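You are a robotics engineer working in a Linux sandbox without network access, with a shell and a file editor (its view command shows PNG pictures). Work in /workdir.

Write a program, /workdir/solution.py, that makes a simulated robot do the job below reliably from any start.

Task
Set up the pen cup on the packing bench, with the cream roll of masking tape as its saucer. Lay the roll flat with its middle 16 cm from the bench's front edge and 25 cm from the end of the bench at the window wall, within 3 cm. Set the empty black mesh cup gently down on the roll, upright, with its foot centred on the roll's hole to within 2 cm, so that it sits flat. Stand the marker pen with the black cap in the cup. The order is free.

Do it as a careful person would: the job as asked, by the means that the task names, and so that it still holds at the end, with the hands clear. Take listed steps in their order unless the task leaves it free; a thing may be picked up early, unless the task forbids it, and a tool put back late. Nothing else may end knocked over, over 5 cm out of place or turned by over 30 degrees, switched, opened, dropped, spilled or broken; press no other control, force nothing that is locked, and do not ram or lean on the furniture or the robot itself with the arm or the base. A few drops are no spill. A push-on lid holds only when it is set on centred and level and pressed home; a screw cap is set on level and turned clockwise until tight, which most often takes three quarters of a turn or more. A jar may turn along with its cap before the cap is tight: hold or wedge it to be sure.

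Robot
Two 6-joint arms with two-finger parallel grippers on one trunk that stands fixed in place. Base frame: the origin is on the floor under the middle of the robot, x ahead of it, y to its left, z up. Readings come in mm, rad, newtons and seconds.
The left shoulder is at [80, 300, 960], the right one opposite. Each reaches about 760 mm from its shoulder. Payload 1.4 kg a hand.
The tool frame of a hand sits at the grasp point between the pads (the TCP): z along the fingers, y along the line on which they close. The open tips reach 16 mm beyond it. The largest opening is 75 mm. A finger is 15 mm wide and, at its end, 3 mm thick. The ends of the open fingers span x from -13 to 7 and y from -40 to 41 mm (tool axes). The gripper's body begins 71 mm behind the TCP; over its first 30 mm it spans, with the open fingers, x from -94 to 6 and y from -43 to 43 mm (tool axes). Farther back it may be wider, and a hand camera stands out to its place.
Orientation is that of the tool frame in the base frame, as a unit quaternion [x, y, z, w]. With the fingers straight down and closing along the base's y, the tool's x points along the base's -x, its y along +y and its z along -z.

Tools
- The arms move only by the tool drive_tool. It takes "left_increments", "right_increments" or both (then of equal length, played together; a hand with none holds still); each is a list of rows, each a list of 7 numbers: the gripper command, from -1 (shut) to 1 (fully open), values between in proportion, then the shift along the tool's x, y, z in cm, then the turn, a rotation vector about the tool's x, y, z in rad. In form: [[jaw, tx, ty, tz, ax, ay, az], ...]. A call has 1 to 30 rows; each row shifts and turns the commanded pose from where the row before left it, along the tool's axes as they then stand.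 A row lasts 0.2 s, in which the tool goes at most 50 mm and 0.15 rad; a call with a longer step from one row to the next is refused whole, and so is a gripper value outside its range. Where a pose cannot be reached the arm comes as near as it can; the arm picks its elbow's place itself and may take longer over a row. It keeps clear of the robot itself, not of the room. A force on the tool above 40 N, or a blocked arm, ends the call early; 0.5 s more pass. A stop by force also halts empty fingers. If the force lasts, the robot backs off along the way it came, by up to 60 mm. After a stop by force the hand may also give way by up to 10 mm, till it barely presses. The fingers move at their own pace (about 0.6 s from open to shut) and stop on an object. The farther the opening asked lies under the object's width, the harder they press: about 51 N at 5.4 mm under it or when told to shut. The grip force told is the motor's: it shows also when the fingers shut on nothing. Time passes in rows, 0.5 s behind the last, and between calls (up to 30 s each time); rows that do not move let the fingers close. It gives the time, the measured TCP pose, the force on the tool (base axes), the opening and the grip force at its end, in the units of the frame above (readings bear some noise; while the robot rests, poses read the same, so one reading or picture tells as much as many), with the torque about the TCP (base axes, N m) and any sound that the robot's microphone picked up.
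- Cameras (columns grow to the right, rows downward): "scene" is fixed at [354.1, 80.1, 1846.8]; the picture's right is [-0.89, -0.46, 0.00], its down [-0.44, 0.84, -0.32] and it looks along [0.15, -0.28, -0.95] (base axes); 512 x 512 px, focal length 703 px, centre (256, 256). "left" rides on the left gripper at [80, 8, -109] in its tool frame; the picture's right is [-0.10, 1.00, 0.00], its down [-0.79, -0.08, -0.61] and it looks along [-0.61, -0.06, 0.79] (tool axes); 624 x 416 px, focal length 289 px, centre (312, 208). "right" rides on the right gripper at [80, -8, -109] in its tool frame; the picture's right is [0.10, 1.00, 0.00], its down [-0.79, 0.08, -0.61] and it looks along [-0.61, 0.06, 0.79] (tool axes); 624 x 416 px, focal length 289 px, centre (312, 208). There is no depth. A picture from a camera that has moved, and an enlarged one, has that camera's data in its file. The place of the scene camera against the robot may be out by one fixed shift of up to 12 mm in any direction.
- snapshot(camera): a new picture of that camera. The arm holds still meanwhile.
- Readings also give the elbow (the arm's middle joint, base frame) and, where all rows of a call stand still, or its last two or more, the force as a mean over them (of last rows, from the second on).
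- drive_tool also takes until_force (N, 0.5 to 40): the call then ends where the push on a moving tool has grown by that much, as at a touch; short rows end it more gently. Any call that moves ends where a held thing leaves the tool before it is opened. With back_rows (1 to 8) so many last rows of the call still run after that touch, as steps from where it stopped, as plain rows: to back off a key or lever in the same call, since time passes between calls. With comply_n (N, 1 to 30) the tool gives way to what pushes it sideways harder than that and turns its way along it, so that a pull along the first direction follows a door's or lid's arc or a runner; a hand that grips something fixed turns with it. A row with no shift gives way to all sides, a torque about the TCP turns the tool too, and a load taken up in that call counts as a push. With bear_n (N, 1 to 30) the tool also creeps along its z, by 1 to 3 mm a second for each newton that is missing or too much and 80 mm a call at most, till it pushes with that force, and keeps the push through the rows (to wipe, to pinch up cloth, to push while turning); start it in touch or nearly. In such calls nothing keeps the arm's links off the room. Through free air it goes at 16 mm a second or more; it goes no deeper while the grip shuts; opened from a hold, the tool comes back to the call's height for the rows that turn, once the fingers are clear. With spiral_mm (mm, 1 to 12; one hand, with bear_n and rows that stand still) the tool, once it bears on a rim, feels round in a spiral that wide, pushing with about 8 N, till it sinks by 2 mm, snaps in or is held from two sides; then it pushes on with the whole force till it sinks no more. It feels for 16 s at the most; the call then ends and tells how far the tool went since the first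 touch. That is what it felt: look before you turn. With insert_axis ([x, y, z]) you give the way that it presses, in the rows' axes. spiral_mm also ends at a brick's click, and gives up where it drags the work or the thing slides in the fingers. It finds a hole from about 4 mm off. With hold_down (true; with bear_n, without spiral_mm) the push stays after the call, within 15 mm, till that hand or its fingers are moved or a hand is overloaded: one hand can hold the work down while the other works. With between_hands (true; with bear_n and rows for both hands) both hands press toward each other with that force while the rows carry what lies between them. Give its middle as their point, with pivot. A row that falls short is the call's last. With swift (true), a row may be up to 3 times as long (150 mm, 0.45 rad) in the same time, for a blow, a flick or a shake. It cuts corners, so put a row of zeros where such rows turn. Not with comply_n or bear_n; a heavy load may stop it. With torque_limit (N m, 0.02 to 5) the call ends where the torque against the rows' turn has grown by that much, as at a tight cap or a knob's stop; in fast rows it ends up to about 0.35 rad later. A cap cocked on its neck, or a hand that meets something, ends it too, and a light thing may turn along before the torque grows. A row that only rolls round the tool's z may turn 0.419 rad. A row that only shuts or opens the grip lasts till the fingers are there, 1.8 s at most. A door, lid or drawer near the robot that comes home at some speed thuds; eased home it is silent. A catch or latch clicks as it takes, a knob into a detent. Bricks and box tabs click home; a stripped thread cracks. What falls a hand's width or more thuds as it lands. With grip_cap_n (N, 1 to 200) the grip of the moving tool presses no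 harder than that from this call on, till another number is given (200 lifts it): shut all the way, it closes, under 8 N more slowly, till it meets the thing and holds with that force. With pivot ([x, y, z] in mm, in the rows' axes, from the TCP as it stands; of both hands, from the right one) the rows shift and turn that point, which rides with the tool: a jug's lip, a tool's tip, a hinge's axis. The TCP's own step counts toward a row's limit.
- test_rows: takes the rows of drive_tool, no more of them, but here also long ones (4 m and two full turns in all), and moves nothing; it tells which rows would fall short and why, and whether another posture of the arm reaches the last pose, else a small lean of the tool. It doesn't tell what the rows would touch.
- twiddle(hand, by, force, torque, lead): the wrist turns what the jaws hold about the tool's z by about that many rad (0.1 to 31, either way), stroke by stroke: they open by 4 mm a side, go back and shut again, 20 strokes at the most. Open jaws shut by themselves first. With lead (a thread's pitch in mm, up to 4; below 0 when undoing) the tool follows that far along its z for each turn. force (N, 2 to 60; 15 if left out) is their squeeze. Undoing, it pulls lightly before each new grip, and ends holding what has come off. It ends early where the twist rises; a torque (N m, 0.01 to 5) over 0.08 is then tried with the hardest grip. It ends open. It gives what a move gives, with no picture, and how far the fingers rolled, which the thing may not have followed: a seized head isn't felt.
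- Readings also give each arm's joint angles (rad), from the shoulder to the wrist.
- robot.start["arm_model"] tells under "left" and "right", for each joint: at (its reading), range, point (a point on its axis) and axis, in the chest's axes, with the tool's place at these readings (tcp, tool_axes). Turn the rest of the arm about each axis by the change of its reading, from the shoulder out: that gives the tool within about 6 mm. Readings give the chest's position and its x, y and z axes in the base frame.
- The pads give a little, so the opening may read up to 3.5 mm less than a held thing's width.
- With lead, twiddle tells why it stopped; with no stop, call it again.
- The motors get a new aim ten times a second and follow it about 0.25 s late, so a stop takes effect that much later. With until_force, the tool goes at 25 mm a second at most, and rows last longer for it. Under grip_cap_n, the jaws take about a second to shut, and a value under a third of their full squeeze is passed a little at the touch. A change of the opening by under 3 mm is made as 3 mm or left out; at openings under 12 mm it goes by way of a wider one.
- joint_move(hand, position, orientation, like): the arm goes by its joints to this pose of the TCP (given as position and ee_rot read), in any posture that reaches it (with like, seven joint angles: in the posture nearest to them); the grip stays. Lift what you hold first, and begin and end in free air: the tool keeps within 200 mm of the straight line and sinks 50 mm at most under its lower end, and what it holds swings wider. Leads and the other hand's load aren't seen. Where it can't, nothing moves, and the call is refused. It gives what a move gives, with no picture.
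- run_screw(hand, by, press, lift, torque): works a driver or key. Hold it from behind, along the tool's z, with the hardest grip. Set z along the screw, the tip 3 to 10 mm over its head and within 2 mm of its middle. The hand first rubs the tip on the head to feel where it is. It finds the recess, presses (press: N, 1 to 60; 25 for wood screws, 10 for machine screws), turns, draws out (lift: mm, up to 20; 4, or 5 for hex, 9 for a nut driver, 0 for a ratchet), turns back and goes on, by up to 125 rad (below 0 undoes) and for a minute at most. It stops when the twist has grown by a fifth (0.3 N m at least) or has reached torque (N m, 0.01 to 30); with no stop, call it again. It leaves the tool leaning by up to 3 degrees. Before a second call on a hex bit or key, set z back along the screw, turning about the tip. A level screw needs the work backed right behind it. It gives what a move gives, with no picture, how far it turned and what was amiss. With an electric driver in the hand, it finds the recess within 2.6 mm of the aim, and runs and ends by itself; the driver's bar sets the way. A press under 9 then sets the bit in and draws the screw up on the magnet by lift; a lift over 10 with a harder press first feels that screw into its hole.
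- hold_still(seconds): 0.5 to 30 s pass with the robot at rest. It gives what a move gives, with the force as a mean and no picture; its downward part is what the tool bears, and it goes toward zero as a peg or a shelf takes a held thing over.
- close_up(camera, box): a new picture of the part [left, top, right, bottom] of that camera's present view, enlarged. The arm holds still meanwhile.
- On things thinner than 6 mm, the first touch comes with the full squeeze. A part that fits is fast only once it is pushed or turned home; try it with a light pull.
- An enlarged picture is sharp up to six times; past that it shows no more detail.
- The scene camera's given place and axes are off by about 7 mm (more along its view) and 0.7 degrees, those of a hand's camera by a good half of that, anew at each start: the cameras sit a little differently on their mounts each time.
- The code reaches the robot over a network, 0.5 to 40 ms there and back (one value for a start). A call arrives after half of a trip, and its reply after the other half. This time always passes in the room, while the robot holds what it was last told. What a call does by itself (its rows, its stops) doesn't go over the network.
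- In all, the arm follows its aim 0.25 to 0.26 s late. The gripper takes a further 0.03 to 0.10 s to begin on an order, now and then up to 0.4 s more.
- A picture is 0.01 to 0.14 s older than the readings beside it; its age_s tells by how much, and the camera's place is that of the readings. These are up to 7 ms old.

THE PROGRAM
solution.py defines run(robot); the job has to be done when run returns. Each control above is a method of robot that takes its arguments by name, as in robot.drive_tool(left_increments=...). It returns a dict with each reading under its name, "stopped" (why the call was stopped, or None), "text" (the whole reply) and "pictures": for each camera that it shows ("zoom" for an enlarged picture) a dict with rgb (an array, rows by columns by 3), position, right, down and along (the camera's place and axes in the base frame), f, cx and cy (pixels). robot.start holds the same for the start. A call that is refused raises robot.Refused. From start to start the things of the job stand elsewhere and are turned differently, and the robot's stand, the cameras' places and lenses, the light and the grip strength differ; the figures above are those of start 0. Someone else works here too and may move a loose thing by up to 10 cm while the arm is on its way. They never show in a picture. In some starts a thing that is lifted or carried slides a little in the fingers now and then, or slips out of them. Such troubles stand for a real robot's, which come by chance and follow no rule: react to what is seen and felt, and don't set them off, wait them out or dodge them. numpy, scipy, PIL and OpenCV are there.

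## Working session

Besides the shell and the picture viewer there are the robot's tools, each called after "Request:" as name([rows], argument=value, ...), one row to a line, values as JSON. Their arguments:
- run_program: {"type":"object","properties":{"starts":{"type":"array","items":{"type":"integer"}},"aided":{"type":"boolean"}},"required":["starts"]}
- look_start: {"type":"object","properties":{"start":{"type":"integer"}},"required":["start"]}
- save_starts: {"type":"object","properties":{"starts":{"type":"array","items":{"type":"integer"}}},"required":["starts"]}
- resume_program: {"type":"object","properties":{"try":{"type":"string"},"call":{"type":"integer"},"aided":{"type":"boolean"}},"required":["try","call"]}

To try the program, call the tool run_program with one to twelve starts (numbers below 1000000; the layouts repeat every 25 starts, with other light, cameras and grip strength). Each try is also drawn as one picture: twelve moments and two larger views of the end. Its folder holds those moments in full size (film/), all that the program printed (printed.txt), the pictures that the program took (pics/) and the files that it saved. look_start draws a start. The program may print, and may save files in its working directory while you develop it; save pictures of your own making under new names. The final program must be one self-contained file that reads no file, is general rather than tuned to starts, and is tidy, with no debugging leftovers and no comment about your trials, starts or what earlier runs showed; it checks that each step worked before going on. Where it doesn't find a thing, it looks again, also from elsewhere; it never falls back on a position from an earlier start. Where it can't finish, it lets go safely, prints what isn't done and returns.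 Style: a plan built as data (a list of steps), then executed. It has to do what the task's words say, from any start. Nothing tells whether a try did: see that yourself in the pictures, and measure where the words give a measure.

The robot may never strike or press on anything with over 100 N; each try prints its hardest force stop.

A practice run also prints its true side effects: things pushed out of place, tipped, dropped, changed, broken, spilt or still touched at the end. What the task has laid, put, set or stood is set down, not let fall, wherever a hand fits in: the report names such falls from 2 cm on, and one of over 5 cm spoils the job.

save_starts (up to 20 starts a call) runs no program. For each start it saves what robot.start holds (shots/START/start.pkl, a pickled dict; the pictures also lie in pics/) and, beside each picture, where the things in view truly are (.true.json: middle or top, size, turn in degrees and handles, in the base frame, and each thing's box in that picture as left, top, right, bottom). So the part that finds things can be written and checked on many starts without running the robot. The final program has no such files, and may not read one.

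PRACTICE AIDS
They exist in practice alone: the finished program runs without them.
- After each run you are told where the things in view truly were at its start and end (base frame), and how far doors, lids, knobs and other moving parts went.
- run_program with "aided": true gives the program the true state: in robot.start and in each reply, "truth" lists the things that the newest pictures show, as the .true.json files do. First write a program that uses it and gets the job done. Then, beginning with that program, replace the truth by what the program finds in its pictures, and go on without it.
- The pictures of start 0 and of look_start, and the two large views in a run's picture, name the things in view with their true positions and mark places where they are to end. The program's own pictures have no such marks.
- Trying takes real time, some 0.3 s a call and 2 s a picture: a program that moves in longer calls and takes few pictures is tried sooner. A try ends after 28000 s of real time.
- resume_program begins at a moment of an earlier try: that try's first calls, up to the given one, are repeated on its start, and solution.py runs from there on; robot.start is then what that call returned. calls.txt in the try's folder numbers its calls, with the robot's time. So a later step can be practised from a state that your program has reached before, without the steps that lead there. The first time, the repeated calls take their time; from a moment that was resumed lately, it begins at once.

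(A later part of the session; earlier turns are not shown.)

```bash
cd /workdir && cat src/4_job.py
```

```text
# ---------------------------------------------------------------- the job

RESTS = {  # how each thing may have come to rest: range of its tilt, range of its height over the bench, samples
    ROLL: (((0, 0), (0, 0), 50000), ((4, 25), (0, 0), 250000)),
    CUP: (((0, 0), (0, 25), 50000), ((4, 35), (0, 8), 300000), ((90, 90), (0, 0), 300000),
          ((35, 88), (0, 12), 600000)),
    PEN: (((90, 90), (0, 0), 900000), ((70, 110), (0, 25), 1500000)),
}
LEVEL, ANY_WAY = (0.001, 0.001, 0.05), 0.05


class Job:
    def __init__(self, robot):
        self.robot = robot
        self.right, self.left = Hand(robot, "right"), Hand(robot, "left")
        self.hands = self.right, self.left
        self.bench = None
        self.scene_shift = np.zeros(3)
        self.wood = self.attempt = None

    @property
    def things(self):
        return self.bench.things

    # -- looking

    def scene(self, box=None):
        """The scene camera's view, or a part of it enlarged, with the arms masked."""
        if box is None:
            picture = self.robot.snapshot(camera="scene")["pictures"]["scene"]
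        else:
            picture = self.robot.close_up(camera="scene", box=box)["pictures"]["zoom"]
        view = View(picture, self.wood)
        view.eye = view.eye + self.scene_shift
        self.wood = self.wood or view.wood
        for hand in self.hands:
            hand.hide_from(view)
        return view

    def close_up(self, view, point, size=85.0):
        half = max(43, int(size * view.scale(point)))
        x, y = np.clip(view.project(point), half, [view.width - half, view.height - half]).astype(int).tolist()
        return self.scene([x - half, y - half, x + half, y + half])

    def mask_cup(self, view, shape):
        if shape is ROLL and CUP in self.things:
            view.hide(self.things[CUP].skin(), 2)

    def seek_in_scene(self, view, shape):
        """Looks for a thing anywhere on the bench, and measures it in an enlarged picture. It counts as askew
        only if that fits clearly better."""
        self.mask_cup(view, shape)
        best = Thing(shape, np.zeros(3), UP)
        for tilts, lift, count in RESTS[shape]:
            swing = np.array(LEVEL if tilts[0] == tilts[1] else ANY_WAY)
            places = strewn(shape, self.bench.spot(250, 270), 330, tilts, count, lift)
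            rough = view.search(shape, *places, shift=(10, 10, 6), swing=2 * swing)
            if rough.quality > 0.6 * shape.sure:
                close = self.close_up(view, rough.middle)
                self.mask_cup(close, shape)
                found = close.search_near(rough, (1.5, 1.5, 5), ANY_WAY, 2000)
                flat = close.search_near(found.levelled(), (1.5, 1.5, 5), np.array(LEVEL), 2000)
                if found.askew < 0.05:
                    flat.quality = max(flat.quality, found.quality)
                best = max(best, flat, found, key=lambda fit: fit.quality - 0.15 * (fit.askew >= 0.05))
            if best.quality > shape.sure + 0.17:
                break
        return best if best.sure else None

    def seek_by_hand(self, shape):
        """Looks for a thing with the hands' cameras, from several places."""
        for hand, back, along in ((self.right, 130, 110), (self.right, 300, 130), (self.right, 200, 300),
                                  (self.left, 110, 420), (self.left, 260, 330)):
            spot = self.bench.spot(back, along)
            out = hand.outward(spot)
            try:
                self.travel(hand, Pose(spot - 130 * out + 175 * UP, tilted(out, np.radians(32))), 40)
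            except Trouble:
                continue
            view = hand.look()
            self.mask_cup(view, shape)
            self.park(hand)
            for tilts, lift, count in RESTS[shape]:
                found = view.search_near(view.search(shape, *strewn(shape, spot, 150, tilts, count // 2, lift)), 3.0)
                if found.quality > shape.sure + 0.1 and abs(found.top - BENCH_TOP) < 160:
                    return found
        return None

    def find_bench(self):
        found = find_corner(self.scene())
        for hand in self.hands:
            found = found or find_corner(hand.look())
        if found is None:
            raise Trouble("the bench's edges are not to be seen")
        self.bench = Bench(*found)
        view = self.scene()
        roll = self.seek_in_scene(view, ROLL)
        if roll and roll.tilt < 0.1:
            # The roll's known size tells how high the camera is over the bench.
            self.scene_shift = (BENCH_TOP + ROLL.length / 2 - roll.middle[2]) * UP
            self.bench = Bench(*(find_corner(self.scene()) or found))

    def find_pen_in_cup(self, view):
        cup, count = self.things[CUP], 60000
        ends = [cup.along(height) + level(unit(level(RANDOM.normal(size=(count, 3)))) * 30
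                                          * RANDOM.uniform(size=(count, 1)) ** 0.4) for height in (-45, 49)]
        rising = unit(ends[1] - ends[0])
        axes = rising * RANDOM.choice([-1, 1], (count, 1))
        pen = self.close_up(view, cup.middle, 100).search(PEN, ends[0] + rising * PEN.length / 2, axes, 3.0, 0.05)
        return pen if pen.quality > 0.4 else None

    def survey(self):
        """Takes the hands out of the way and finds everything anew."""
        for hand in self.hands:
            self.park(hand)
        if self.bench is None:
            self.find_bench()
        known, self.bench.things = self.things, {}
        self.bench.pen_stands = False
        view = self.scene()
        try:
            for shape in (CUP, ROLL, PEN):
                found = self.seek_in_scene(view.copy(), shape)
                if shape is PEN and not (found and self.bench.gap(found.middle, self.things[CUP]) > 0):
                    found = self.find_pen_in_cup(view)
                    self.bench.pen_stands = found is not None
                found = found or self.seek_by_hand(shape)
                if found is None:
                    raise Trouble(f"the {shape.name} is not to be found")
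                self.things[shape] = found
            for shape in (ROLL, CUP, PEN):
                self.settle(self.things[shape], view.eye)
        finally:
            self.bench.things = {**known, **self.things}
        self.bench.map_clutter(view)

    def settle(self, thing, eye=None):
        """Notes a thing's place. One that is all but level is level, and as high as what bears it: that is
        surer than its size in a picture, so it is moved to that height along the line from the eye."""
        axis, middle, roll = thing.axis, thing.middle, self.things[ROLL]
        if thing.askew < (0.1 if thing.shape is PEN else 0.035):
            axis = thing.levelled().axis
            on_roll = thing.shape is not ROLL and self.bench.gap(middle, roll) < -8
            rise = BENCH_TOP + on_roll * ROLL.length + half_height(thing.shape, axis) - middle[2]
            middle = middle + rise * (UP if eye is None else (eye - middle) / (eye - middle)[2])
        self.things[thing.shape] = Thing(thing.shape, middle, axis)

    def recheck(self, shapes):
        """Checks in the scene camera, as far as the arms let it see, that things are where they were, and
        follows those that were moved. Tells which of them it saw."""
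        view, saw = self.scene(), set()
        for hand in self.hands:
            if hand.load:
                view.hide(hand.held.skin(), 5)
        for shape in (shape for shape in (CUP, PEN, ROLL) if shape in shapes):
            if CUP in shapes:
                self.mask_cup(view, shape)
            known, swing = self.things[shape], 2 * np.array(LEVEL)
            fit = view.refine(known, (5, 5, 0.5), swing)
            if fit.quality < shape.sure + 0.15:
                tilts, lift = np.degrees([known.tilt] * 2), (0, 25 * (shape is CUP))
                places = strewn(shape, known.middle, 125, tilts, 200000 if shape is PEN else 30000, lift)
                other = view.search(shape, *places, shift=(10, 10, 2), swing=swing)
                if other.quality > max(shape.sure + 0.1, fit.quality + 0.2) and other.share > 0.4:
                    fit = other
            if fit.sure:
                saw.add(shape)
                if norm(fit.middle - known.middle) > 6 or angle_between(fit.axis, known.axis) > 0.1:
                    print(f"the {shape.name} has been moved by {norm(fit.middle - known.middle):.0f} mm")
                    self.settle(fit, view.eye)
            elif fit.share > 0.7 and fit.quality < 0.6 * shape.sure:
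                raise Trouble(f"the {shape.name} is no longer where it was")
        return saw

    def sight(self, view, shape, spread):
        """Finds a resting thing in the view of a hand's camera."""
        known = self.things[shape]
        self.mask_cup(view, shape)
        swing = (0.004, 0.004, 0.04) if shape is PEN else min(0.03, spread / 250)
        seen = view.search_near(known, (spread, spread, min(spread, 12.0)), swing, 20000 if spread < 10 else 60000)
        if not seen.sure:
            tilts, count = np.degrees([known.tilt] * 2), 600000 if shape is PEN else 100000
            lift = known.bottom - BENCH_TOP + np.array([-spread, spread])
            rough = view.search(shape, *strewn(shape, known.middle, 120, tilts, count, lift), swing=swing)
            seen = view.search_near(rough, 3.0, swing)
        if not seen.sure:
            raise Trouble(f"the hand doesn't see the {shape.name}")
        return seen

    def home_in(self, hand, shape, spread, trust):
        """Ties the hand's frame to a thing if it is seen within trust of its known place. If not, the thing
        has been moved: it is followed, and False is told."""
        view = hand.look()
        if hand.load:
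            view.hide(hand.held.skin(), 4)
        seen, known = self.sight(view, shape, spread), self.things[shape]
        if seen.apart(known, trust):
            print(f"the {shape.name} has been moved by {norm(seen.middle - known.middle):.0f} mm")
            self.settle(seen)
            return False
        hand.match(seen, known, hand.pose)
        return True

    def check_load(self, hand):
        """Makes sure that the thing is still in the fingers, and measures how it sits there now."""
        shape = hand.load.shape
        if hand.opening < WIDTH[shape][0]:
            raise Trouble(f"the {shape.name} has slipped out of the fingers")
        view = hand.look()
        seen = view.search_near(hand.held, 2.5, 0.03, 6000)
        if seen.quality < 0.8 * shape.sure:
            seen = view.search_near(hand.held, 8.0, 0.15, 60000)
        if seen.quality >= 0.8 * shape.sure:
            hand.hold(seen)

    # -- moving about

    def travel(self, hand, end, margin, pace=32.0):
        for share in (1.0, 0.75, 0.5, 0.3, 0.1):
            path = self.bench.route(hand, end, share * margin)
            if path:
                hand.follow(path, pace)
                return
        raise Trouble(f"there is no clear way for the {hand.name} hand")

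    def raised(self, hand, pose, margin):
        """The pose, lifted as far as is needed to keep the hand and its load clear of everything."""
        return pose.moved(max(0.0, self.bench.lack_of(hand, pose, margin)) * UP)

    def park(self, hand):
        if hand.parked:
            return
        rest = Pose(hand.rest.at - hand.bias, hand.rest.axes @ hand.twist)
        if self.bench is None:
            risen = hand.pose.moved(max(0.0, BENCH_TOP + 125 - hand.pose.at[2]) * UP)
            hand.follow(Pose(np.array([risen.at, rest.at]), np.array([risen.axes, rest.axes])))
        else:
            self.travel(hand, rest, 28)
        if norm(hand.read.at - hand.aim.at) > 9:
            hand.aim = hand.read
        hand.parked = True

    # -- taking and putting

    def choose(self, shape, placing_for, hands, to_stand):
        """The cheapest hand and grasp with which the thing can be both taken and put."""
        thing = self.things[shape]
        ways = grasps(shape, to_stand)
        each = [grasp.pose(thing) for grasp, _ in ways]
        poses = Pose(np.array([pose.at for pose in each]), np.array([pose.axes for pose in each]))
        hovers = np.array([grasp.hover(thing) for grasp, _ in ways])
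        best = np.inf, None, None
        for hand in hands:
            costs = np.array([cost for _, cost in ways]) + 10 * (hand is self.left)
            costs += self.bench.strain(hand, poses, hovers) + hand.doubt(poses)
            able = np.flatnonzero(np.isfinite(costs))
            tips, rest = hand.hull(OPENING[shape])
            costs[able] += self.bench.crowding(poses[able].carry(rest), {shape}, 8.0)
            costs[able] += self.bench.crowding(poses[able].carry(tips), {shape}, -5.0)
            for k in np.argsort(costs):
                if costs[k] >= best[0]:
                    break
                back = poses.axes[k].T
                load = Thing(shape, back @ (thing.middle - poses.at[k]), back @ thing.axis)
                cost = costs[k] + placing_for(load, back @ UP).best(self.bench, hand, shape)[1]
                if cost < best[0] and self.can_come_over(hand, thing, poses[k], hovers[k]):
                    best = cost, hand, ways[k][0]
        return best[1:]

    def can_come_over(self, hand, thing, pose, hover):
        over = self.raised(hand, pose.moved(hover), 3)
        return self.bench.slack(hand, over) > 3 and self.stand_off(hand, thing, pose, 38) is not None

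    def can_take(self, shape, placing_for, to_stand=False):
        return self.choose(shape, placing_for, self.hands, to_stand)[0] is not None

    def stand_off(self, hand, thing, pose, margin):
        """A pose short of a grasp, within reach, from which the camera shows the whole thing, if there is one."""
        out = hand.outward(pose.at)
        if thing.shape is PEN:
            shift, axes = 70 * UP - 20 * out - 10 * pose.heading, pose.axes
        elif thing.tilt > 1:
            shift, axes = pose.axes @ [15, 0, -90], pose.axes
        else:
            back, up = (55, 65) if thing.shape is ROLL else (95, 42)
            shift = up * UP - back * pose.heading
            axes = tilted(pose.heading, min(angle_between(pose.axes[:, 2], -UP), np.radians(48)))
        for nearer, lean, share in product((0, 30, 60, 100), (0.0, 0.15, 0.3, 0.5), (1.0, 0.75)):
            off = Pose(pose.at + share * shift - nearer * out, turn(lean * np.cross(out, UP)) @ axes)
            off = self.raised(hand, off, margin)
            if self.bench.slack(hand, off) > 5:
                return off
        return None

    def go_to_see(self, hand, thing, grasp, margin):
        pose = self.stand_off(hand, thing, grasp.pose(thing), margin)
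        if pose is None:
            raise Trouble(f"the {hand.name} hand has no place to see the {thing.shape.name} from")
        self.travel(hand, pose, margin)

    def first_sight(self, hand, shape, grasp):
        """Ties the hand's frame to a thing from short of the grasp; False if the thing has been moved. Unless
        the hand sees it where it is known to be, a later picture of the scene has to show it still there."""
        thing = self.things[shape]
        margin, spread = (26, 8.0) if hand.matched else (38, 18.0)
        self.go_to_see(hand, thing, grasp, margin)
        view, pose = hand.look(), hand.pose
        saw = self.recheck(self.things)
        if self.things[shape] is not thing:
            return False
        seen = self.sight(view, shape, spread)
        if shape not in saw and (not hand.matched or seen.apart(thing, 20)):
            self.park(hand)
            if shape not in self.recheck(self.things):
                raise Trouble(f"the {shape.name} is not to be seen")
            if self.things[shape] is not thing:
                return False
        hand.match(seen, thing, pose)
        if hand.parked:
            self.go_to_see(hand, thing, grasp, 26)
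        return True

    def approach(self, shape, placing_for, to_stand):
        """Brings a hand over a thing, by sight. Tells the hand, the pose for the grasp and the one over it."""
        for _ in range(4):
            hand, grasp = self.choose(shape, placing_for, self.hands, to_stand)
            if hand is None:
                raise Trouble(f"no hand can take the {shape.name} where it is")
            self.park(self.left if hand is self.right else self.right)
            self.attempt = hand, grasp.pose(self.things[shape])
            hand.set_jaw(OPENING[shape])
            if not self.first_sight(hand, shape, grasp):
                continue
            thing, grasp = self.things[shape], self.choose(shape, placing_for, (hand,), to_stand)[1]
            if grasp is None:
                continue
            pose = grasp.pose(thing)
            self.attempt = hand, pose
            over = pose.moved(grasp.hover(thing))
            self.travel(hand, over, 12, 16.0)
            hand.reach(over, 4.0)
            if self.home_in(hand, shape, 4.0, 14):
                return hand, pose, over
        raise Trouble(f"the {shape.name} doesn't stay put")

    def take(self, shape, placing_for, to_stand=False):
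        hand, pose, over = self.approach(shape, placing_for, to_stand)
        thing = self.things[shape]
        if shape is not PEN and thing.tilt > 0.1:
            hand.reach(over, 2.0)
            hand.reach(pose)
        elif hand.sink(pose.moved(10 * UP), 0.0) > 6:
            raise Trouble(f"the fingers met something over the {shape.name}")
        if not self.home_in(hand, shape, 2.5, 9):
            raise Trouble(f"the {shape.name} is not between the fingers")
        miss = level(pose.at - hand.pose.at)
        if norm(miss) > 4:
            hand.reach(Pose(hand.pose.at + miss, pose.axes), 3.0, tries=2)
        if hand.sink(pose, 4.0 if shape is PEN else 0.0) > 6:
            raise Trouble(f"the fingers met something over the {shape.name}")
        hand.set_jaw(0.0)
        low, high = WIDTH[shape]
        if not low < hand.opening < high:
            raise Trouble(f"the fingers missed the {shape.name}")
        hand.hold(thing)
        self.attempt = None
        was_up = hand.pose.axes.T @ UP
        hand.origin = thing, was_up, hand.bias, hand.twist
        hand.reach(hand.pose.moved(24 * UP - 4 * hand.outward(pose.at)), 5.0, 6.0)
        self.check_load(hand)
        return hand, was_up

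    def carry(self, hand, placing):
        """Brings the load low over its place. The cup has to pass the roll even if it slides in the fingers."""
        height = 40 if hand.load.shape is CUP else 30
        pose, cost = placing.best(self.bench, hand, hand.load.shape)
        if not np.isfinite(cost):
            raise Trouble(f"the {hand.load.shape.name} can't be put down as it is held")
        for margin in (20, 12, 6, 3):
            over = self.raised(hand, pose.moved(height * UP), margin)
            if self.bench.slack(hand, over) > 4:
                break
        self.travel(hand, over, height, 16.0)
        hand.reach(over, 4.0)

    def lower(self, hand, placing):
        """Lowers the load until its place bears it."""
        shape = hand.load.shape
        pose, _ = placing.best(self.bench, hand, shape, near=hand.pose)
        hand.reach(Pose(level(pose.at) + max(hand.pose.at[2], pose.at[2] + 16) * UP, pose.axes), 2.0)
        if hand.sink(pose.moved(-1.5 * UP), 11.0 if shape is PEN else 5.5) > 14:
            raise Trouble(f"the {shape.name} met something on its way down")

    def release(self, hand):
        """Opens the fingers and draws them off what they held."""
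        thing = hand.held
        self.things[thing.shape], hand.load = thing, None
        if thing.shape is PEN and abs(thing.axis[2]) > 0.7:
            hand.set_jaw(46.0)
            hand.reach(hand.pose.moved(32 * UP - 12 * hand.pose.heading), 6.0, 6.0)
            hand.reach(hand.pose.moved(10 * UP - 60 * hand.pose.heading), 8.0)
        else:
            hand.set_jaw(hand.opening + 15)
            hand.reach(hand.pose.moved(HOVER * UP), 6.0, 6.0)

    def shift(self, shape, spot_of, pointing=None):
        """Takes a thing and puts it down flat at the spot that spot_of tells."""
        def placing_for(load, up):
            return flat_on(spot_of(), pointing)(load, up)

        hand, was_up = self.take(shape, placing_for)
        others = set(self.things) - self.bench.riders(shape)
        self.recheck(others)
        for _ in range(3):
            spot = spot_of()
            self.carry(hand, placing_for(hand.load, was_up))
            self.check_load(hand)
            self.recheck(others)
            if norm(spot_of() - spot) < 15:
                self.lower(hand, placing_for(hand.load, was_up))
                self.release(hand)
                return
        raise Trouble(f"the place for the {shape.name} doesn't stay put")

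    def give_up_load(self, hand):
        """Puts what the hand holds back where it came from, or else down where it is."""
        thing, was_up, hand.bias, hand.twist = hand.origin
        placing = flat_on(level(thing.middle) + thing.bottom * UP, thing.axis)(hand.load, was_up)
        try:
            self.carry(hand, placing)
            self.lower(hand, placing)
        except Trouble:
            if hand.opening >= WIDTH[hand.load.shape][0]:
                hand.sink(hand.pose.moved((BENCH_TOP - hand.held.bottom) * UP), 4.0)
        self.release(hand)

    def make_safe(self):
        """After trouble: notes a grasp that has failed, puts down what is held, and draws the fingers clear."""
        if self.attempt:
            (hand, pose), self.attempt = self.attempt, None
            hand.failed.append(pose)
        for hand in (hand for hand in self.hands if not hand.parked):
            try:
                if hand.load and hand.opening >= WIDTH[hand.load.shape][0]:
                    self.give_up_load(hand)
                else:
                    if hand.load:
                        self.things[hand.load.shape], hand.load = hand.held, None
                    hand.set_jaw(max(hand.opening, 30.0))
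                    hand.reach(hand.pose.moved(HOVER * UP), 8.0, 6.0)
            except Trouble as trouble:
                hand.load = None
                print(trouble)
            hand.matched = False

    # -- the steps

    def roll_spot(self):
        blocking = self.in_the_way()
        if blocking:
            raise Trouble(f"the {blocking[0].name} is in the roll's way")
        return self.bench.goal

    def in_the_way(self):
        return [shape for shape in (PEN, CUP) if self.bench.gap(self.bench.goal, self.things[shape]) < ROLL.radius + 4]

    def set_aside(self, shape):
        """Puts the cup or the pen on a free place near an arm, where it is easy to take again."""
        def bother(rest):
            base = min((hand.base for hand in self.hands), key=lambda base: norm(base - rest.middle))
            way = level(rest.middle - base)
            return max(norm(way), 400) + 0.2 * norm(rest.middle - now) + 60 * unit(way) @ rest.axis

        now = self.things[shape].middle
        axes = (self.bench.ways[1], -self.bench.ways[1]) if shape is PEN else (UP,)
        rests = [Thing(shape, self.bench.spot(back, along) + half_height(shape, axis) * UP, axis)
                 for back in range(35, 300, 35) for along in range(65, 480, 35) for axis in axes]
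        for rest in sorted((rest for rest in rests if self.bench.has_room(rest, 35)), key=bother)[:24]:
            spot = level(rest.middle) + BENCH_TOP * UP
            if norm(rest.middle - now) > 25 and self.can_take(shape, flat_on(spot, rest.axis)):
                self.shift(shape, lambda: spot, rest.axis)
                return
        raise Trouble(f"the {shape.name} can't be put aside")

    def roll_lies(self):
        roll = self.things[ROLL]
        return roll.tilt < 0.07 and norm(level(roll.middle - self.bench.goal)) < 18

    def lay_roll(self):
        roll = self.things[ROLL]
        covering = [shape for shape in (PEN, CUP) if self.bench.gap(roll.middle, self.things[shape]) < ROLL.radius - 8]
        blocking = [shape for shape in covering + self.in_the_way() if shape is CUP or not self.bench.pen_stands]
        if blocking:
            self.set_aside(blocking[0])
        else:
            self.shift(ROLL, self.roll_spot)

    def cup_sits(self):
        offset = self.things[CUP].foot - self.things[ROLL].along(ROLL.length / 2)
        if self.things[CUP].tilt > 0.06:
            return False
        return norm(offset) < 19.5 if self.bench.pen_stands else norm(offset) < 15 and offset @ self.bench.ways[0] > 3

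    def cup_spot(self):
        if not self.roll_lies():
            raise Trouble("the roll is no longer at its place")
        return self.things[ROLL].along(ROLL.length / 2) + CUP_OFFSET * self.bench.ways[0]

    def set_cup(self):
        if not self.bench.pen_stands and self.bench.gap(self.things[ROLL].middle, self.things[PEN]) < CUP.radius + 4:
            self.set_aside(PEN)
        else:
            self.shift(CUP, self.cup_spot)

    def into_cup(self, load, was_up=None):
        cup = self.things[CUP]
        return into(cup, unit(level(cup.middle - self.things[ROLL].middle)))(load, was_up)

    def stand_pen(self):
        if not self.can_take(PEN, self.into_cup, to_stand=True):
            self.set_aside(PEN)
            return
        hand, _ = self.take(PEN, self.into_cup, to_stand=True)
        self.recheck({CUP})
        placing = self.into_cup(hand.load)
        pose, cost = placing.best(self.bench, hand, PEN)
        if not np.isfinite(cost):
            raise Trouble("the pen can't be stood up as it is held")
        # The wrist sags anew when it is raised, so the cup is measured from near that posture, with room to spare.
        dip = max(0.0, angle_between(pose.axes[:, 2], -UP) - np.radians(56)) * np.cross(UP, pose.heading)
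        before = self.raised(hand, Pose(pose.at + 12 * UP - 100 * pose.heading, turn(dip) @ pose.axes), 40)
        self.travel(hand, before, 40, 14.0)
        self.check_load(hand)
        if not self.home_in(hand, CUP, 12.0, 30):
            raise Trouble("the cup is no longer on the roll")
        placing = self.into_cup(hand.load)
        pose, _ = placing.best(self.bench, hand, PEN, near=hand.pose)
        over = pose.moved(placing.lift * UP)
        hand.reach(Pose(level(hand.pose.at) + over.at[2] * UP, pose.axes), 5.0, 16.0)
        self.check_load(hand)
        pose, _ = self.into_cup(hand.load).best(self.bench, hand, PEN, near=hand.pose)
        hand.reach(pose.moved(placing.lift * UP), 3.0, 14.0)
        self.lower(hand, self.into_cup(hand.load))
        self.release(hand)


@dataclass
class Step:
    name: str
    done: Callable[[], bool]
    do: Callable[[], None]
    tries: int = 7


def run(robot):
    job = Job(robot)
    plan = [
        Step("lay the roll at its place", job.roll_lies, job.lay_roll),
        Step("set the cup on the roll", job.cup_sits, job.set_cup),
        Step("stand the pen in the cup", lambda: job.bench.pen_stands, job.stand_pen),
    ]
    left, blind = plan, 0
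    while blind < 3:
        try:
            job.survey()
            left, blind = [step for step in plan if not step.done()], 0
            if not left or left[0].tries == 0:
                break
            left[0].tries -= 1
            print(left[0].name)
            left[0].do()
        except (Trouble, robot.Refused) as trouble:
            print(trouble)
            blind += 1
            job.make_safe()
    for step in left:
        print("not done:", step.name)
    if not left:
        print("all done")
```

```bash
cd /workdir && cat src/1_see.py; ls runs/031_start73 runs/031_start73/film | head -40
```

```text
"""Lays the tape roll at its place on the bench, sets the mesh cup on it and stands the marker in the cup.

Things are found by fitting their outlines to the pictures. All places are kept as the scene camera sees
them; each hand learns from its own camera how its readings differ from that. Lengths are in mm.
"""
import copy
from dataclasses import dataclass
from itertools import product
from typing import Callable

import cv2
import numpy as np
from scipy.spatial.transform import Rotation, Slerp

FROM_FRONT, FROM_END = 160.0, 250.0
BENCH_TOP, SLAB = 850.0, 28.0
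UP = np.array([0.0, 0.0, 1.0])
DARK, BRIGHT, PALE, MESH = range(4)
RANDOM = np.random.default_rng(0)


class Trouble(Exception):
    """A step went otherwise than planned: the robot lets go, looks again and retries."""


def unit(vector):
    vector = np.asarray(vector, float)
    return vector / np.maximum(np.linalg.norm(vector, axis=-1, keepdims=True), 1e-9)


def level(vector):
    return np.asarray(vector, float) * [1, 1, 0]


def norm(vector):
    return float(np.linalg.norm(vector))


def turn(rotvec):
    return Rotation.from_rotvec(rotvec).as_matrix()


def rotvec_of(matrix):
    return Rotation.from_matrix(matrix).as_rotvec()


def angle_between(a, b):
    return float(np.arctan2(norm(np.cross(a, b)), np.dot(a, b)))


def swing_onto(a, b):
    """The least turn that takes direction a to direction b."""
    return turn(unit(np.cross(a, b)) * angle_between(a, b))


# ---------------------------------------------------------------- the things and how they are seen

@dataclass(frozen=True)
class Shape:
    """A solid of revolution; heights count along its axis from its middle, and each edge names the cue that
    is high on its inner side."""
    name: str
    radius: float
    length: float
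    corners: tuple  # radius, height, outer (1) or inner (-1) wall, upper (1) or lower (-1) face, cue
    marks: tuple    # radius, height, the face's normal, the way to the inner side (both radial, axial), cue
    flanks: tuple   # radius, from height, to height, cue
    sure: float     # share of the outline that has to match
    bands: tuple = ()  # inner and outer radius, from and to height, of black parts against which no edge shows


ROLL = Shape("roll", 56.0, 25.0,
             corners=((56, 12.5, 1, 1, PALE), (56, -12.5, 1, -1, PALE)),
             marks=((40.7, 12.5, (0, 1), (1, 0), BRIGHT),),
             flanks=((56, -11, 11, PALE),), sure=0.55)
CUP = Shape("cup", 40.0, 98.0,
            corners=((40.8, 49, 1, 1, DARK), (40.8, 42.9, 1, -1, DARK), (37.8, 49, -1, 1, DARK),
                     (37.8, 42.7, -1, -1, DARK), (39.6, -49, 1, -1, DARK), (41, -39.5, 1, 1, DARK)),
            marks=(),
            flanks=((39.4, -36, 39, MESH), (40.8, 44.5, 47.5, MESH)), sure=0.55,
            bands=((37.8, 40.8, 42.9, 49), (0, 40.1, -49, -39.5)))
PEN = Shape("pen", 9.0, 135.0,
            corners=((7.2, 67.5, 1, 1, DARK), (8.2, -67.5, 1, -1, DARK)),
            marks=((8.5, 18.7, (1, 0), (0, -1), BRIGHT), (8.3, -59.5, (1, 0), (0, 1), BRIGHT)),
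            flanks=((8.8, 22, 62, DARK), (8.4, -57, 16, PALE)), sure=0.7)


@dataclass
class Thing:
    """A shape at a place. The cup's axis points to its mouth, the pen's to its cap."""
    shape: Shape
    middle: np.ndarray
    axis: np.ndarray
    quality: float = 0.0
    share: float = 0.0

    def along(self, height):
        return self.middle + height * self.axis

    @property
    def foot(self):
        return self.along(-np.sign(self.axis[2]) * self.shape.length / 2)

    @property
    def tilt(self):
        return angle_between(self.axis, UP)

    @property
    def top(self):
        return self.middle[2] + half_height(self.shape, self.axis)

    @property
    def bottom(self):
        return self.middle[2] - half_height(self.shape, self.axis)

    @property
    def sure(self):
        return self.quality >= self.shape.sure

    @property
    def askew(self):
        return angle_between(self.axis, self.levelled().axis)

    def levelled(self):
        """The thing standing plumb or lying level, whichever is nearer."""
        stands = self.shape is not PEN and abs(self.axis[2]) > 0.7
        return Thing(self.shape, self.middle, np.sign(self.axis[2]) * UP if stands else unit(level(self.axis)))

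    def apart(self, other, distance):
        return norm(level(self.middle - other.middle)) > distance or angle_between(self.axis, other.axis) > 0.17

    def skin(self):
        """Points on the circles round its ends and its middle."""
        first = unit(np.cross(self.axis, [0.3, 0.5, 0.1]))
        ring = turn(np.outer(np.arange(12) * np.pi / 6, self.axis)) @ first * self.shape.radius
        return np.concatenate([self.along(k * self.shape.length) + ring for k in (-0.5, 0, 0.5)])


def half_height(shape, axis):
    upright = np.minimum(np.abs(axis[..., 2]), 1)
    return upright * shape.length / 2 + np.sqrt(1 - upright ** 2) * shape.radius


def eye_frames(middle, axis, eye):
    """For things at these places, the rows (towards the eye, sideways, axis)."""
    out = eye - middle
    first = unit(out - np.sum(out * axis, -1, keepdims=True) * axis)
    return np.stack([first, np.cross(axis, first), axis], -2)


def outline(thing, eye):
    """The edge points that show, in the thing's eye frame, with their tangents, inward directions and cues."""
    shape = thing.shape
    far, _, high = eye_frames(thing.middle, thing.axis, eye) @ (eye - thing.middle)
    parts = []

    def circle(radius, height, inward, cue, shows):
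        angle = np.linspace(-np.pi, np.pi, int(np.clip(1.2 * radius, 16, 64)), endpoint=False) + 0.04
        out = np.c_[np.cos(angle), np.sin(angle), 0 * angle]
        out = out[shows(far * out[:, 0] - radius, high - height)]
        parts.append((radius * out + height * UP, np.cross(UP, out), inward[0] * out + inward[1] * UP,
                      np.full(len(out), cue)))

    for radius, height, wall, face, cue in shape.corners:
        circle(radius, height, (-wall, -face), cue, lambda a, b: (wall * a > 0) != (face * b > 0))
    for radius, height, normal, inward, cue in shape.marks:
        circle(radius, height, inward, cue, lambda a, b: normal[0] * a + normal[1] * b > 0.15 * np.hypot(a, b))
    for radius, low, top, cue in shape.flanks:
        if far > 1.5 * radius:
            heights = np.linspace(low, top, max(3, int((top - low) / 5)))[:, None]
            ones = np.ones_like(heights)
            for sign in (1, -1):
                out = np.array([radius / far, sign * np.sqrt(1 - (radius / far) ** 2), 0.0])
                parts.append((radius * out + heights * UP, ones * UP, -ones * out, np.full(len(heights), cue)))
    points, tangents, inward, cues = (np.concatenate(column) for column in zip(*parts))
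    keep = np.ones(len(points), bool)
    rays = points - 0.6 * inward - [far, 0, high]
    nearest = -far * rays[:, 0] / np.sum(rays[:, :2] ** 2, 1)
    for inner, outer, low, top in shape.bands:
        ends = np.sort(np.outer(1 / (rays[:, 2] + 1e-9), [low - high, top - high]))
        shares = np.c_[ends, np.clip(nearest, *ends.T)]
        radii = np.hypot(far + shares * rays[:, :1], shares * rays[:, 1:2])
        keep &= (radii.min(1) > outer) | (radii.max(1) < inner)
    return points[keep], tangents[keep], inward[keep], cues[keep]


def disc(radius):
    return cv2.getStructuringElement(cv2.MORPH_ELLIPSE, (2 * round(radius) + 1,) * 2)


def robust_step(rows, offset, weight, prior, drift, scale):
    """A least-squares step that pays little heed to stray edges; prior and drift tie it to the first guess."""
    step = np.zeros(rows.shape[1])
    for width in (3 * scale, 2 * scale, scale, scale):
        w = weight / (1 + ((offset - rows @ step) / width) ** 2) ** 2
        step = np.linalg.solve(rows.T @ (rows * w[:, None]) + prior, rows.T @ (w * offset) - prior @ drift)
    return step


class View:
    """A picture with its camera, and maps of its colours relative to the bench's wood."""

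    def __init__(self, picture, wood=None):
        self.eye = np.array(picture["position"], float)
        self.axes = np.array([picture["right"], picture["down"], picture["along"]], float).T
        self.f = picture["f"]
        self.centre = np.array([picture["cx"], picture["cy"]]) - 0.5
        rgb = cv2.GaussianBlur(picture["rgb"].astype(np.float32), (0, 0), 0.6) + 8
        self.height, self.width = rgb.shape[:2]
        grey = rgb.mean(2)
        warm = np.log(rgb[..., 0] / rgb[..., 2])
        lit = grey > 0.7 * np.median(grey)
        woody = lit & (warm > max(0.2, np.percentile(warm[lit], 92) - 0.15))
        if wood is None or woody.mean() > 0.08:
            woody = woody if woody.any() else lit
            wood = np.median(warm[woody]), np.median(grey[woody])
        self.wood = wood
        self.warm = warm - wood[0]
        self.light = np.log(grey / wood[1])
        shade = np.sqrt(grey / wood[1])
        pale = np.clip(-self.warm / 0.4, -0.2, 1.3) * np.clip((self.light + 0.9) / 0.4, 0, 1)
        black = 0.6 * np.clip(-self.warm / 0.7, 0, 1) - shade / 0.4
        zoom = self.f / max(self.eye[2] - BENCH_TOP, 150)
        solid = cv2.morphologyEx(black, cv2.MORPH_OPEN, disc(0.6 * zoom))
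        filled = cv2.morphologyEx(black, cv2.MORPH_CLOSE, disc(2.0 * zoom))
        self.cues = np.stack([solid, shade / 0.25, pale, filled]).astype(np.float32)
        self.hidden = np.zeros((self.height, self.width), np.uint8)

    def copy(self):
        twin = copy.copy(self)
        twin.hidden = self.hidden.copy()
        return twin

    def project(self, points):
        local = (np.asarray(points, float) - self.eye) @ self.axes
        return local[..., :2] / np.maximum(local[..., 2:], 1.0) * self.f + self.centre

    def on_plane(self, pixels, height):
        rays = np.c_[(pixels - self.centre) / self.f, np.ones(len(pixels))] @ self.axes.T
        return self.eye + rays * ((height - self.eye[2]) / np.minimum(rays[:, 2:], -1e-3))

    def scale(self, point):
        """Pixels to the mm at this point."""
        return self.f / norm(point - self.eye)

    def index(self, pixels):
        x, y = np.moveaxis(np.round(pixels).astype(int), -1, 0)
        return np.clip(y, 0, self.height - 1), np.clip(x, 0, self.width - 1)

    def hide(self, points, margin=3):
        """Leaves what lies behind the convex hull of these points out of all fits."""
        hull = cv2.convexHull(np.clip(self.project(points), -4000, 4000).round().astype(np.int32))
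        cv2.fillConvexPoly(self.hidden, hull, 1)
        cv2.polylines(self.hidden, [hull], True, 1, 2 * int(margin) + 1)

    def shows(self, pixels):
        y, x = self.index(pixels)
        return (x > 2) & (x < self.width - 3) & (y > 2) & (y < self.height - 3) & (self.hidden[y, x] == 0)

    def edge_frame(self, points, tangents, inward):
        """The pixels of edge points, and the edges' outward normals in the picture."""
        pixels = self.project(points)
        normals = unit(self.project(points + 0.1 * tangents) - pixels)[..., ::-1] * [1, -1]
        wrong = np.sum(normals * (self.project(points + 0.1 * inward) - pixels), -1, keepdims=True) > 0
        return pixels, np.where(wrong, -normals, normals)

    def nearest_edges(self, pixels, normals, cues, reach):
        """The offset along each normal to the likeliest step down of its cue, and that step's size."""
        offsets = np.arange(-reach - 2, reach + 2.01, 0.5)
        profile = np.zeros((len(pixels), len(offsets)), np.float32)
        for aside in (-1.0, 0.0, 1.0):
            base = pixels + aside * normals[:, ::-1] * [1, -1]
            grid = (base[:, None] + offsets[None, :, None] * normals[:, None]).astype(np.float32)
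            for cue in np.unique(cues):
                profile[cues == cue] += cv2.remap(self.cues[cue], grid[cues == cue], None, cv2.INTER_LINEAR,
                                                  borderMode=cv2.BORDER_REPLICATE) / 3
        step = (profile[:, :-6] + profile[:, 1:-5] - profile[:, 5:-1] - profile[:, 6:]) / 2
        before, here, after = step[:, :-2], step[:, 1:-1], step[:, 2:]
        offsets = offsets[4:-4]
        merit = np.where((here >= before) & (here > after), np.minimum(here, 1), 0) * np.exp(-(offsets / reach) ** 2)
        best = np.arange(len(pixels)), merit.argmax(1)
        bend = np.minimum(before[best] + after[best] - 2 * here[best], -1e-6)
        fine = np.clip(0.25 * (before[best] - after[best]) / bend, -0.25, 0.25)
        return offsets[best[1]] + fine, np.where(merit[best] > 0, here[best], 0)

    def pull(self, points, tangents, inward, cues, reach):
        """Which edge points show; for these their offsets to the picture's edges, the weights of the offsets,
        and how a shift of each point moves it across its edge. None if too few show."""
        pixels, normals = self.edge_frame(points, tangents, inward)
        seen = self.shows(pixels)
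        if seen.sum() < 12:
            return None
        pixels, normals = pixels[seen], normals[seen]
        offset, size = self.nearest_edges(pixels, normals, cues[seen], reach)
        depth = (points[seen] - self.eye) @ self.axes[:, 2]
        slope = np.c_[self.f * normals, -np.sum(normals * (pixels - self.centre), 1)] / depth[:, None] @ self.axes.T
        return seen, offset, np.clip((size - 0.1) / 0.15, 0, 1), slope

    def contrast(self, points, tangents, inward, cues, maps, gap):
        """For each set of edge points, how well the blurred cue maps fall across its edges."""
        pixels, normals = self.edge_frame(points, tangents, inward)
        inner, outer = (maps[(cues, *self.index(pixels + way * gap * normals))] for way in (-1, 1))
        return np.where(self.shows(pixels), np.clip(inner - outer, -0.3, 0.6), 0.1).mean(-1)

    def refine(self, guess, shift=10.0, swing=0.1):
        """Fits a thing's outline from a near guess; shift and swing (rad) say how far it is likely to be off.
        Shadow and glare blur smooth flanks, so their width is left a little free."""
        thing = Thing(guess.shape, np.array(guess.middle, float), guess.axis)
        scale = self.scale(thing.middle)
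        prior = np.diag(2.0 / np.r_[np.broadcast_to(shift, 3), np.broadcast_to(swing, 3), scale, scale] ** 2)
        drift = np.zeros(8)
        widest = int(np.clip(4 * scale, 4, 10))
        for reach in (widest, widest, 4, 3, 3, 3):
            points, tangents, inward, cues = outline(thing, self.eye)
            frame = eye_frames(thing.middle, thing.axis, self.eye)
            pulled = self.pull(thing.middle + points @ frame, tangents @ frame, inward @ frame, cues, reach)
            if pulled is None:
                return Thing(guess.shape, guess.middle, guess.axis)
            seen, offset, weight, slope = pulled
            flanks = tangents[seen, 2:] * (cues[seen, None] == [DARK, PALE])
            rows = np.c_[slope, np.cross(points[seen] @ frame, slope), flanks]
            step = robust_step(rows, offset, weight, prior, drift, max(1.0, reach / 3))
            thing.middle, thing.axis = thing.middle + step[:3], turn(step[3:6]) @ thing.axis
            drift[:6] += step[:6]
        thing.share = seen.mean()
        matched = np.abs(offset - rows @ step) < np.clip(0.8 * scale, 1.25, 2.2)
        thing.quality = float(np.mean(weight * matched)) * min(1.0, thing.share / 0.4)
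        return thing

    def search(self, shape, middles, axes, shift=10.0, swing=0.1):
        """The best fit that starts from any of these many places."""
        if shape is PEN:
            pixels = self.project(middles - 5 * axes)
            white = self.shows(pixels) & (self.cues[PALE][self.index(pixels)] > 0.4)
            if white.any():
                middles, axes = middles[white], axes[white]
        sample = Thing(shape, middles.mean(0), axes[0])
        model = outline(sample, self.eye)
        gap = max(1.5, 3.2 * self.scale(sample.middle))
        maps = np.stack([cv2.GaussianBlur(cue, (0, 0), gap / 2) for cue in self.cues])
        for size, keep in ((14, 6000), (48, 600), (len(model[0]), 600)):
            points, tangents, inward, cues = (column[np.linspace(0, len(column) - 1, size).astype(int)]
                                              for column in model)
            scores = []
            for k in range(0, len(middles), 4000):
                frames = eye_frames(middles[k:k + 4000], axes[k:k + 4000], self.eye)
                scores.append(self.contrast(middles[k:k + 4000, None] + points @ frames, tangents @ frames,
                                            inward @ frames, cues, maps, gap))
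            order = np.argsort(-np.concatenate(scores))[:keep]
            middles, axes = middles[order], axes[order]
        fits = []
        while len(middles) and len(fits) < 10:
            fits.append(self.refine(Thing(shape, middles[0], axes[0]), shift, swing))
            apart = np.linalg.norm(middles - middles[0], axis=1) + 40 * np.linalg.norm(axes - axes[0], axis=1) > 7
            middles, axes = middles[apart], axes[apart]
        best = max(fits, key=lambda fit: fit.quality * fit.share ** 0.3)
        return max(best, self.refine(best, shift, swing), key=lambda fit: fit.quality)

    def search_near(self, guess, spread, swing=0.04, count=20000):
        """The best fit about a guess that may be off by this spread along, and this swing about, each base axis."""
        middles = guess.middle + RANDOM.normal(size=(count, 3)) * spread
        axes = unit(guess.axis + np.cross(RANDOM.normal(size=(count, 3)) * swing, guess.axis))
        return self.search(guess.shape, middles, axes, swing=2 * np.array(swing))


def strewn(shape, centre, reach, tilts, count, lift=(0.0, 0.0)):
    """Random places on the bench within reach of a centre, with the axis tilted within a range (degrees)."""
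    tilt, yaw = np.radians(RANDOM.uniform(*tilts, count)), RANDOM.uniform(0, 2 * np.pi, count)
    axes = np.c_[np.sin(tilt) * np.cos(yaw), np.sin(tilt) * np.sin(yaw), np.cos(tilt)]
    heights = BENCH_TOP + half_height(shape, axes) + RANDOM.uniform(*lift, count)
    return np.c_[centre[:2] + RANDOM.uniform(-reach, reach, (count, 2)), heights], axes


runs/031_start73:
calls.txt
film
film.png
log.txt
looks.pkl
pics
plays.pkl
printed.txt
solution.py

runs/031_start73/film:
00_0s.png
01_6s.png
02_28s.png
03_50s.png
04_72s.png
05_94s.png
06_123s.png
07_141s.png
08_169s.png
09_206s.png
10_262s.png
11_290s.png
```

View /workdir/runs/031_start73/film.png

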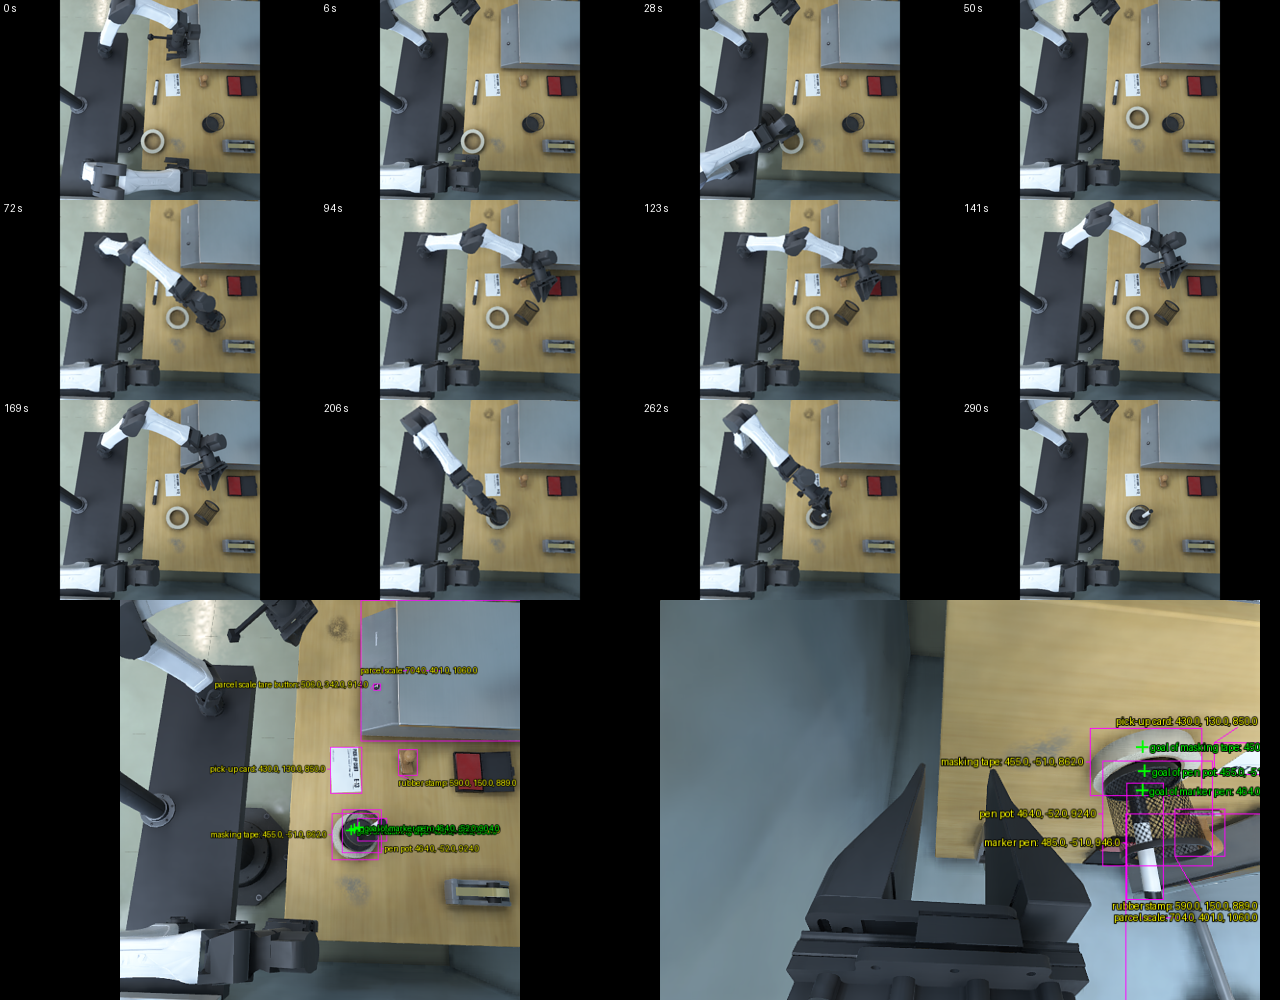

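```bash
cd /workdir && cat dev/pl.py; python3 dev/pl.py 031 73 93 104 | cut -c1-220; cat dev/tip.py
```

```text
"""pl.py RUN START from to : plays"""
import sys,glob,pickle,numpy as np
sys.path.insert(0,'/workdir/dev'); import sol
np.set_printoptions(precision=1,suppress=True,linewidth=220)
d=glob.glob(f'/workdir/runs/{int(sys.argv[1]):03d}_start{sys.argv[2]}')[0]
P=pickle.load(open(d+'/plays.pkl','rb'))
for p in P:
    if int(sys.argv[3])<=p['n']<=int(sys.argv[4]):
        h=sol.Hand.__new__(sol.Hand); h.base=np.array([60,300 if p['hand']=='left' else -300,960.])
        print(p['n'],p['hand'][0],p['rows'],'read',p['read'],'lag',p['read']-p['aim'],'z',p['readR'][:,2].round(2).tolist(),'sl %.0f'%h.joint_slack(sol.Pose(p['aim'],p['aimR'])),'q',np.round(p['q'],2).tolist(),'op',p['open'],'Fz',p['force'][2],p['truth'].get('pen'))
94 l 2 read [ 276.8  422.1 1005.7] lag [-0.1 -2.   0.6] z [0.42, 0.23, -0.88] sl 37 q [-0.51, -0.38, 0.0, 2.06, 0.96, 1.57, 0.0] op 39.8 Fz 1.0 ([341.0, 81.0, 859.0], 0)
95 l 17 read [ 585.9   82.8 1019.6] lag [-0.5  2.9  4. ] z [0.36, -0.92, -0.14] sl 45 q [0.09, 0.76, 0.0, 1.41, -0.3, 0.48, 1.35] op 39.8 Fz 0.6 ([341.0, 81.0, 859.0], 0)
98 l 12 read [654.6  25.6 967.4] lag [ 2.6  2.1 36.4] z [0.33, -0.94, -0.1] sl 17 q [0.18, 1.25, 0.0, 0.74, -0.22, 0.52, 1.38] op 39.8 Fz 5.4 ([341.0, 81.0, 859.0], 0)
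99 l 6 read [657.7  24.5 966.2] lag [ 8.3  3.2 71.5] z [0.33, -0.94, -0.1] sl 15 q [0.18, 1.27, 0.0, 0.7, -0.2, 0.52, 1.39] op 39.8 Fz 9.6 ([341.0, 81.0, 859.0], 0)
100 l 2 read [657.7  24.4 965.9] lag [ 8.3  3.1 71.2] z [0.33, -0.94, -0.1] sl 15 q [0.18, 1.27, 0.0, 0.7, -0.2, 0.52, 1.39] op 39.8 Fz 9.5 ([341.0, 81.0, 859.0], 0)
101 l 9 read [656.5  24.5 967.6] lag [ 7.1  3.2 36.9] z [0.33, -0.94, -0.1] sl 15 q [0.18, 1.26, 0.0, 0.71, -0.19, 0.52, 1.39] op 39.8 Fz 2.7 ([341.0, 81.0, 859.0], 0)
102 l 22 read [ 280.3  422.5 1006.2] lag [ 3.4 -1.6  1.1] z [0.42, 0.24, -0.88] sl 37 q [-0.51, -0.37, 0.0, 2.06, 0.95, 1.57, 0.01] op 39.8 Fz 0.9 ([341.0, 81.0, 859.0], 0)

_sc=Job.set_cup
def _set_cup(s):
    if _S.get('tipped'): return _sc(s)
    rng=np.random.default_rng(int(abs(s.things[CUP].middle[0]*1000)))
    for _ in range(300):
        y=rng.uniform(0,2*np.pi); a=np.array([np.cos(y),np.sin(y),0])
        spot=s.bench.spot(rng.uniform(90,320),rng.uniform(70,330))+42*UP
        if not s.bench.has_room(Thing(CUP,spot,a),12): continue
        pf=lambda load,up: Placing(load.middle,load.axis,spot,a,HOVER)
        if s.can_take(CUP,pf): break
    _bi.print('HARNESS lays cup at',s.bench.local(spot).round(),'yaw',round(np.degrees(y)))
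    hand,up=s.take(CUP,pf); s.carry(hand,pf(hand.load,up)); s.lower(hand,pf(hand.load,up))
    _S['tipped']=True
    s.things[CUP],hand.load=hand.held,None
    hand.set_jaw(36.); hand.reach(hand.pose.moved(40*a+5*UP),6.,6.); hand.reach(hand.pose.moved(40*UP),6.,6.)
    hand.matched=False; hand.failed=[]
Job.set_cup=_set_cup
```

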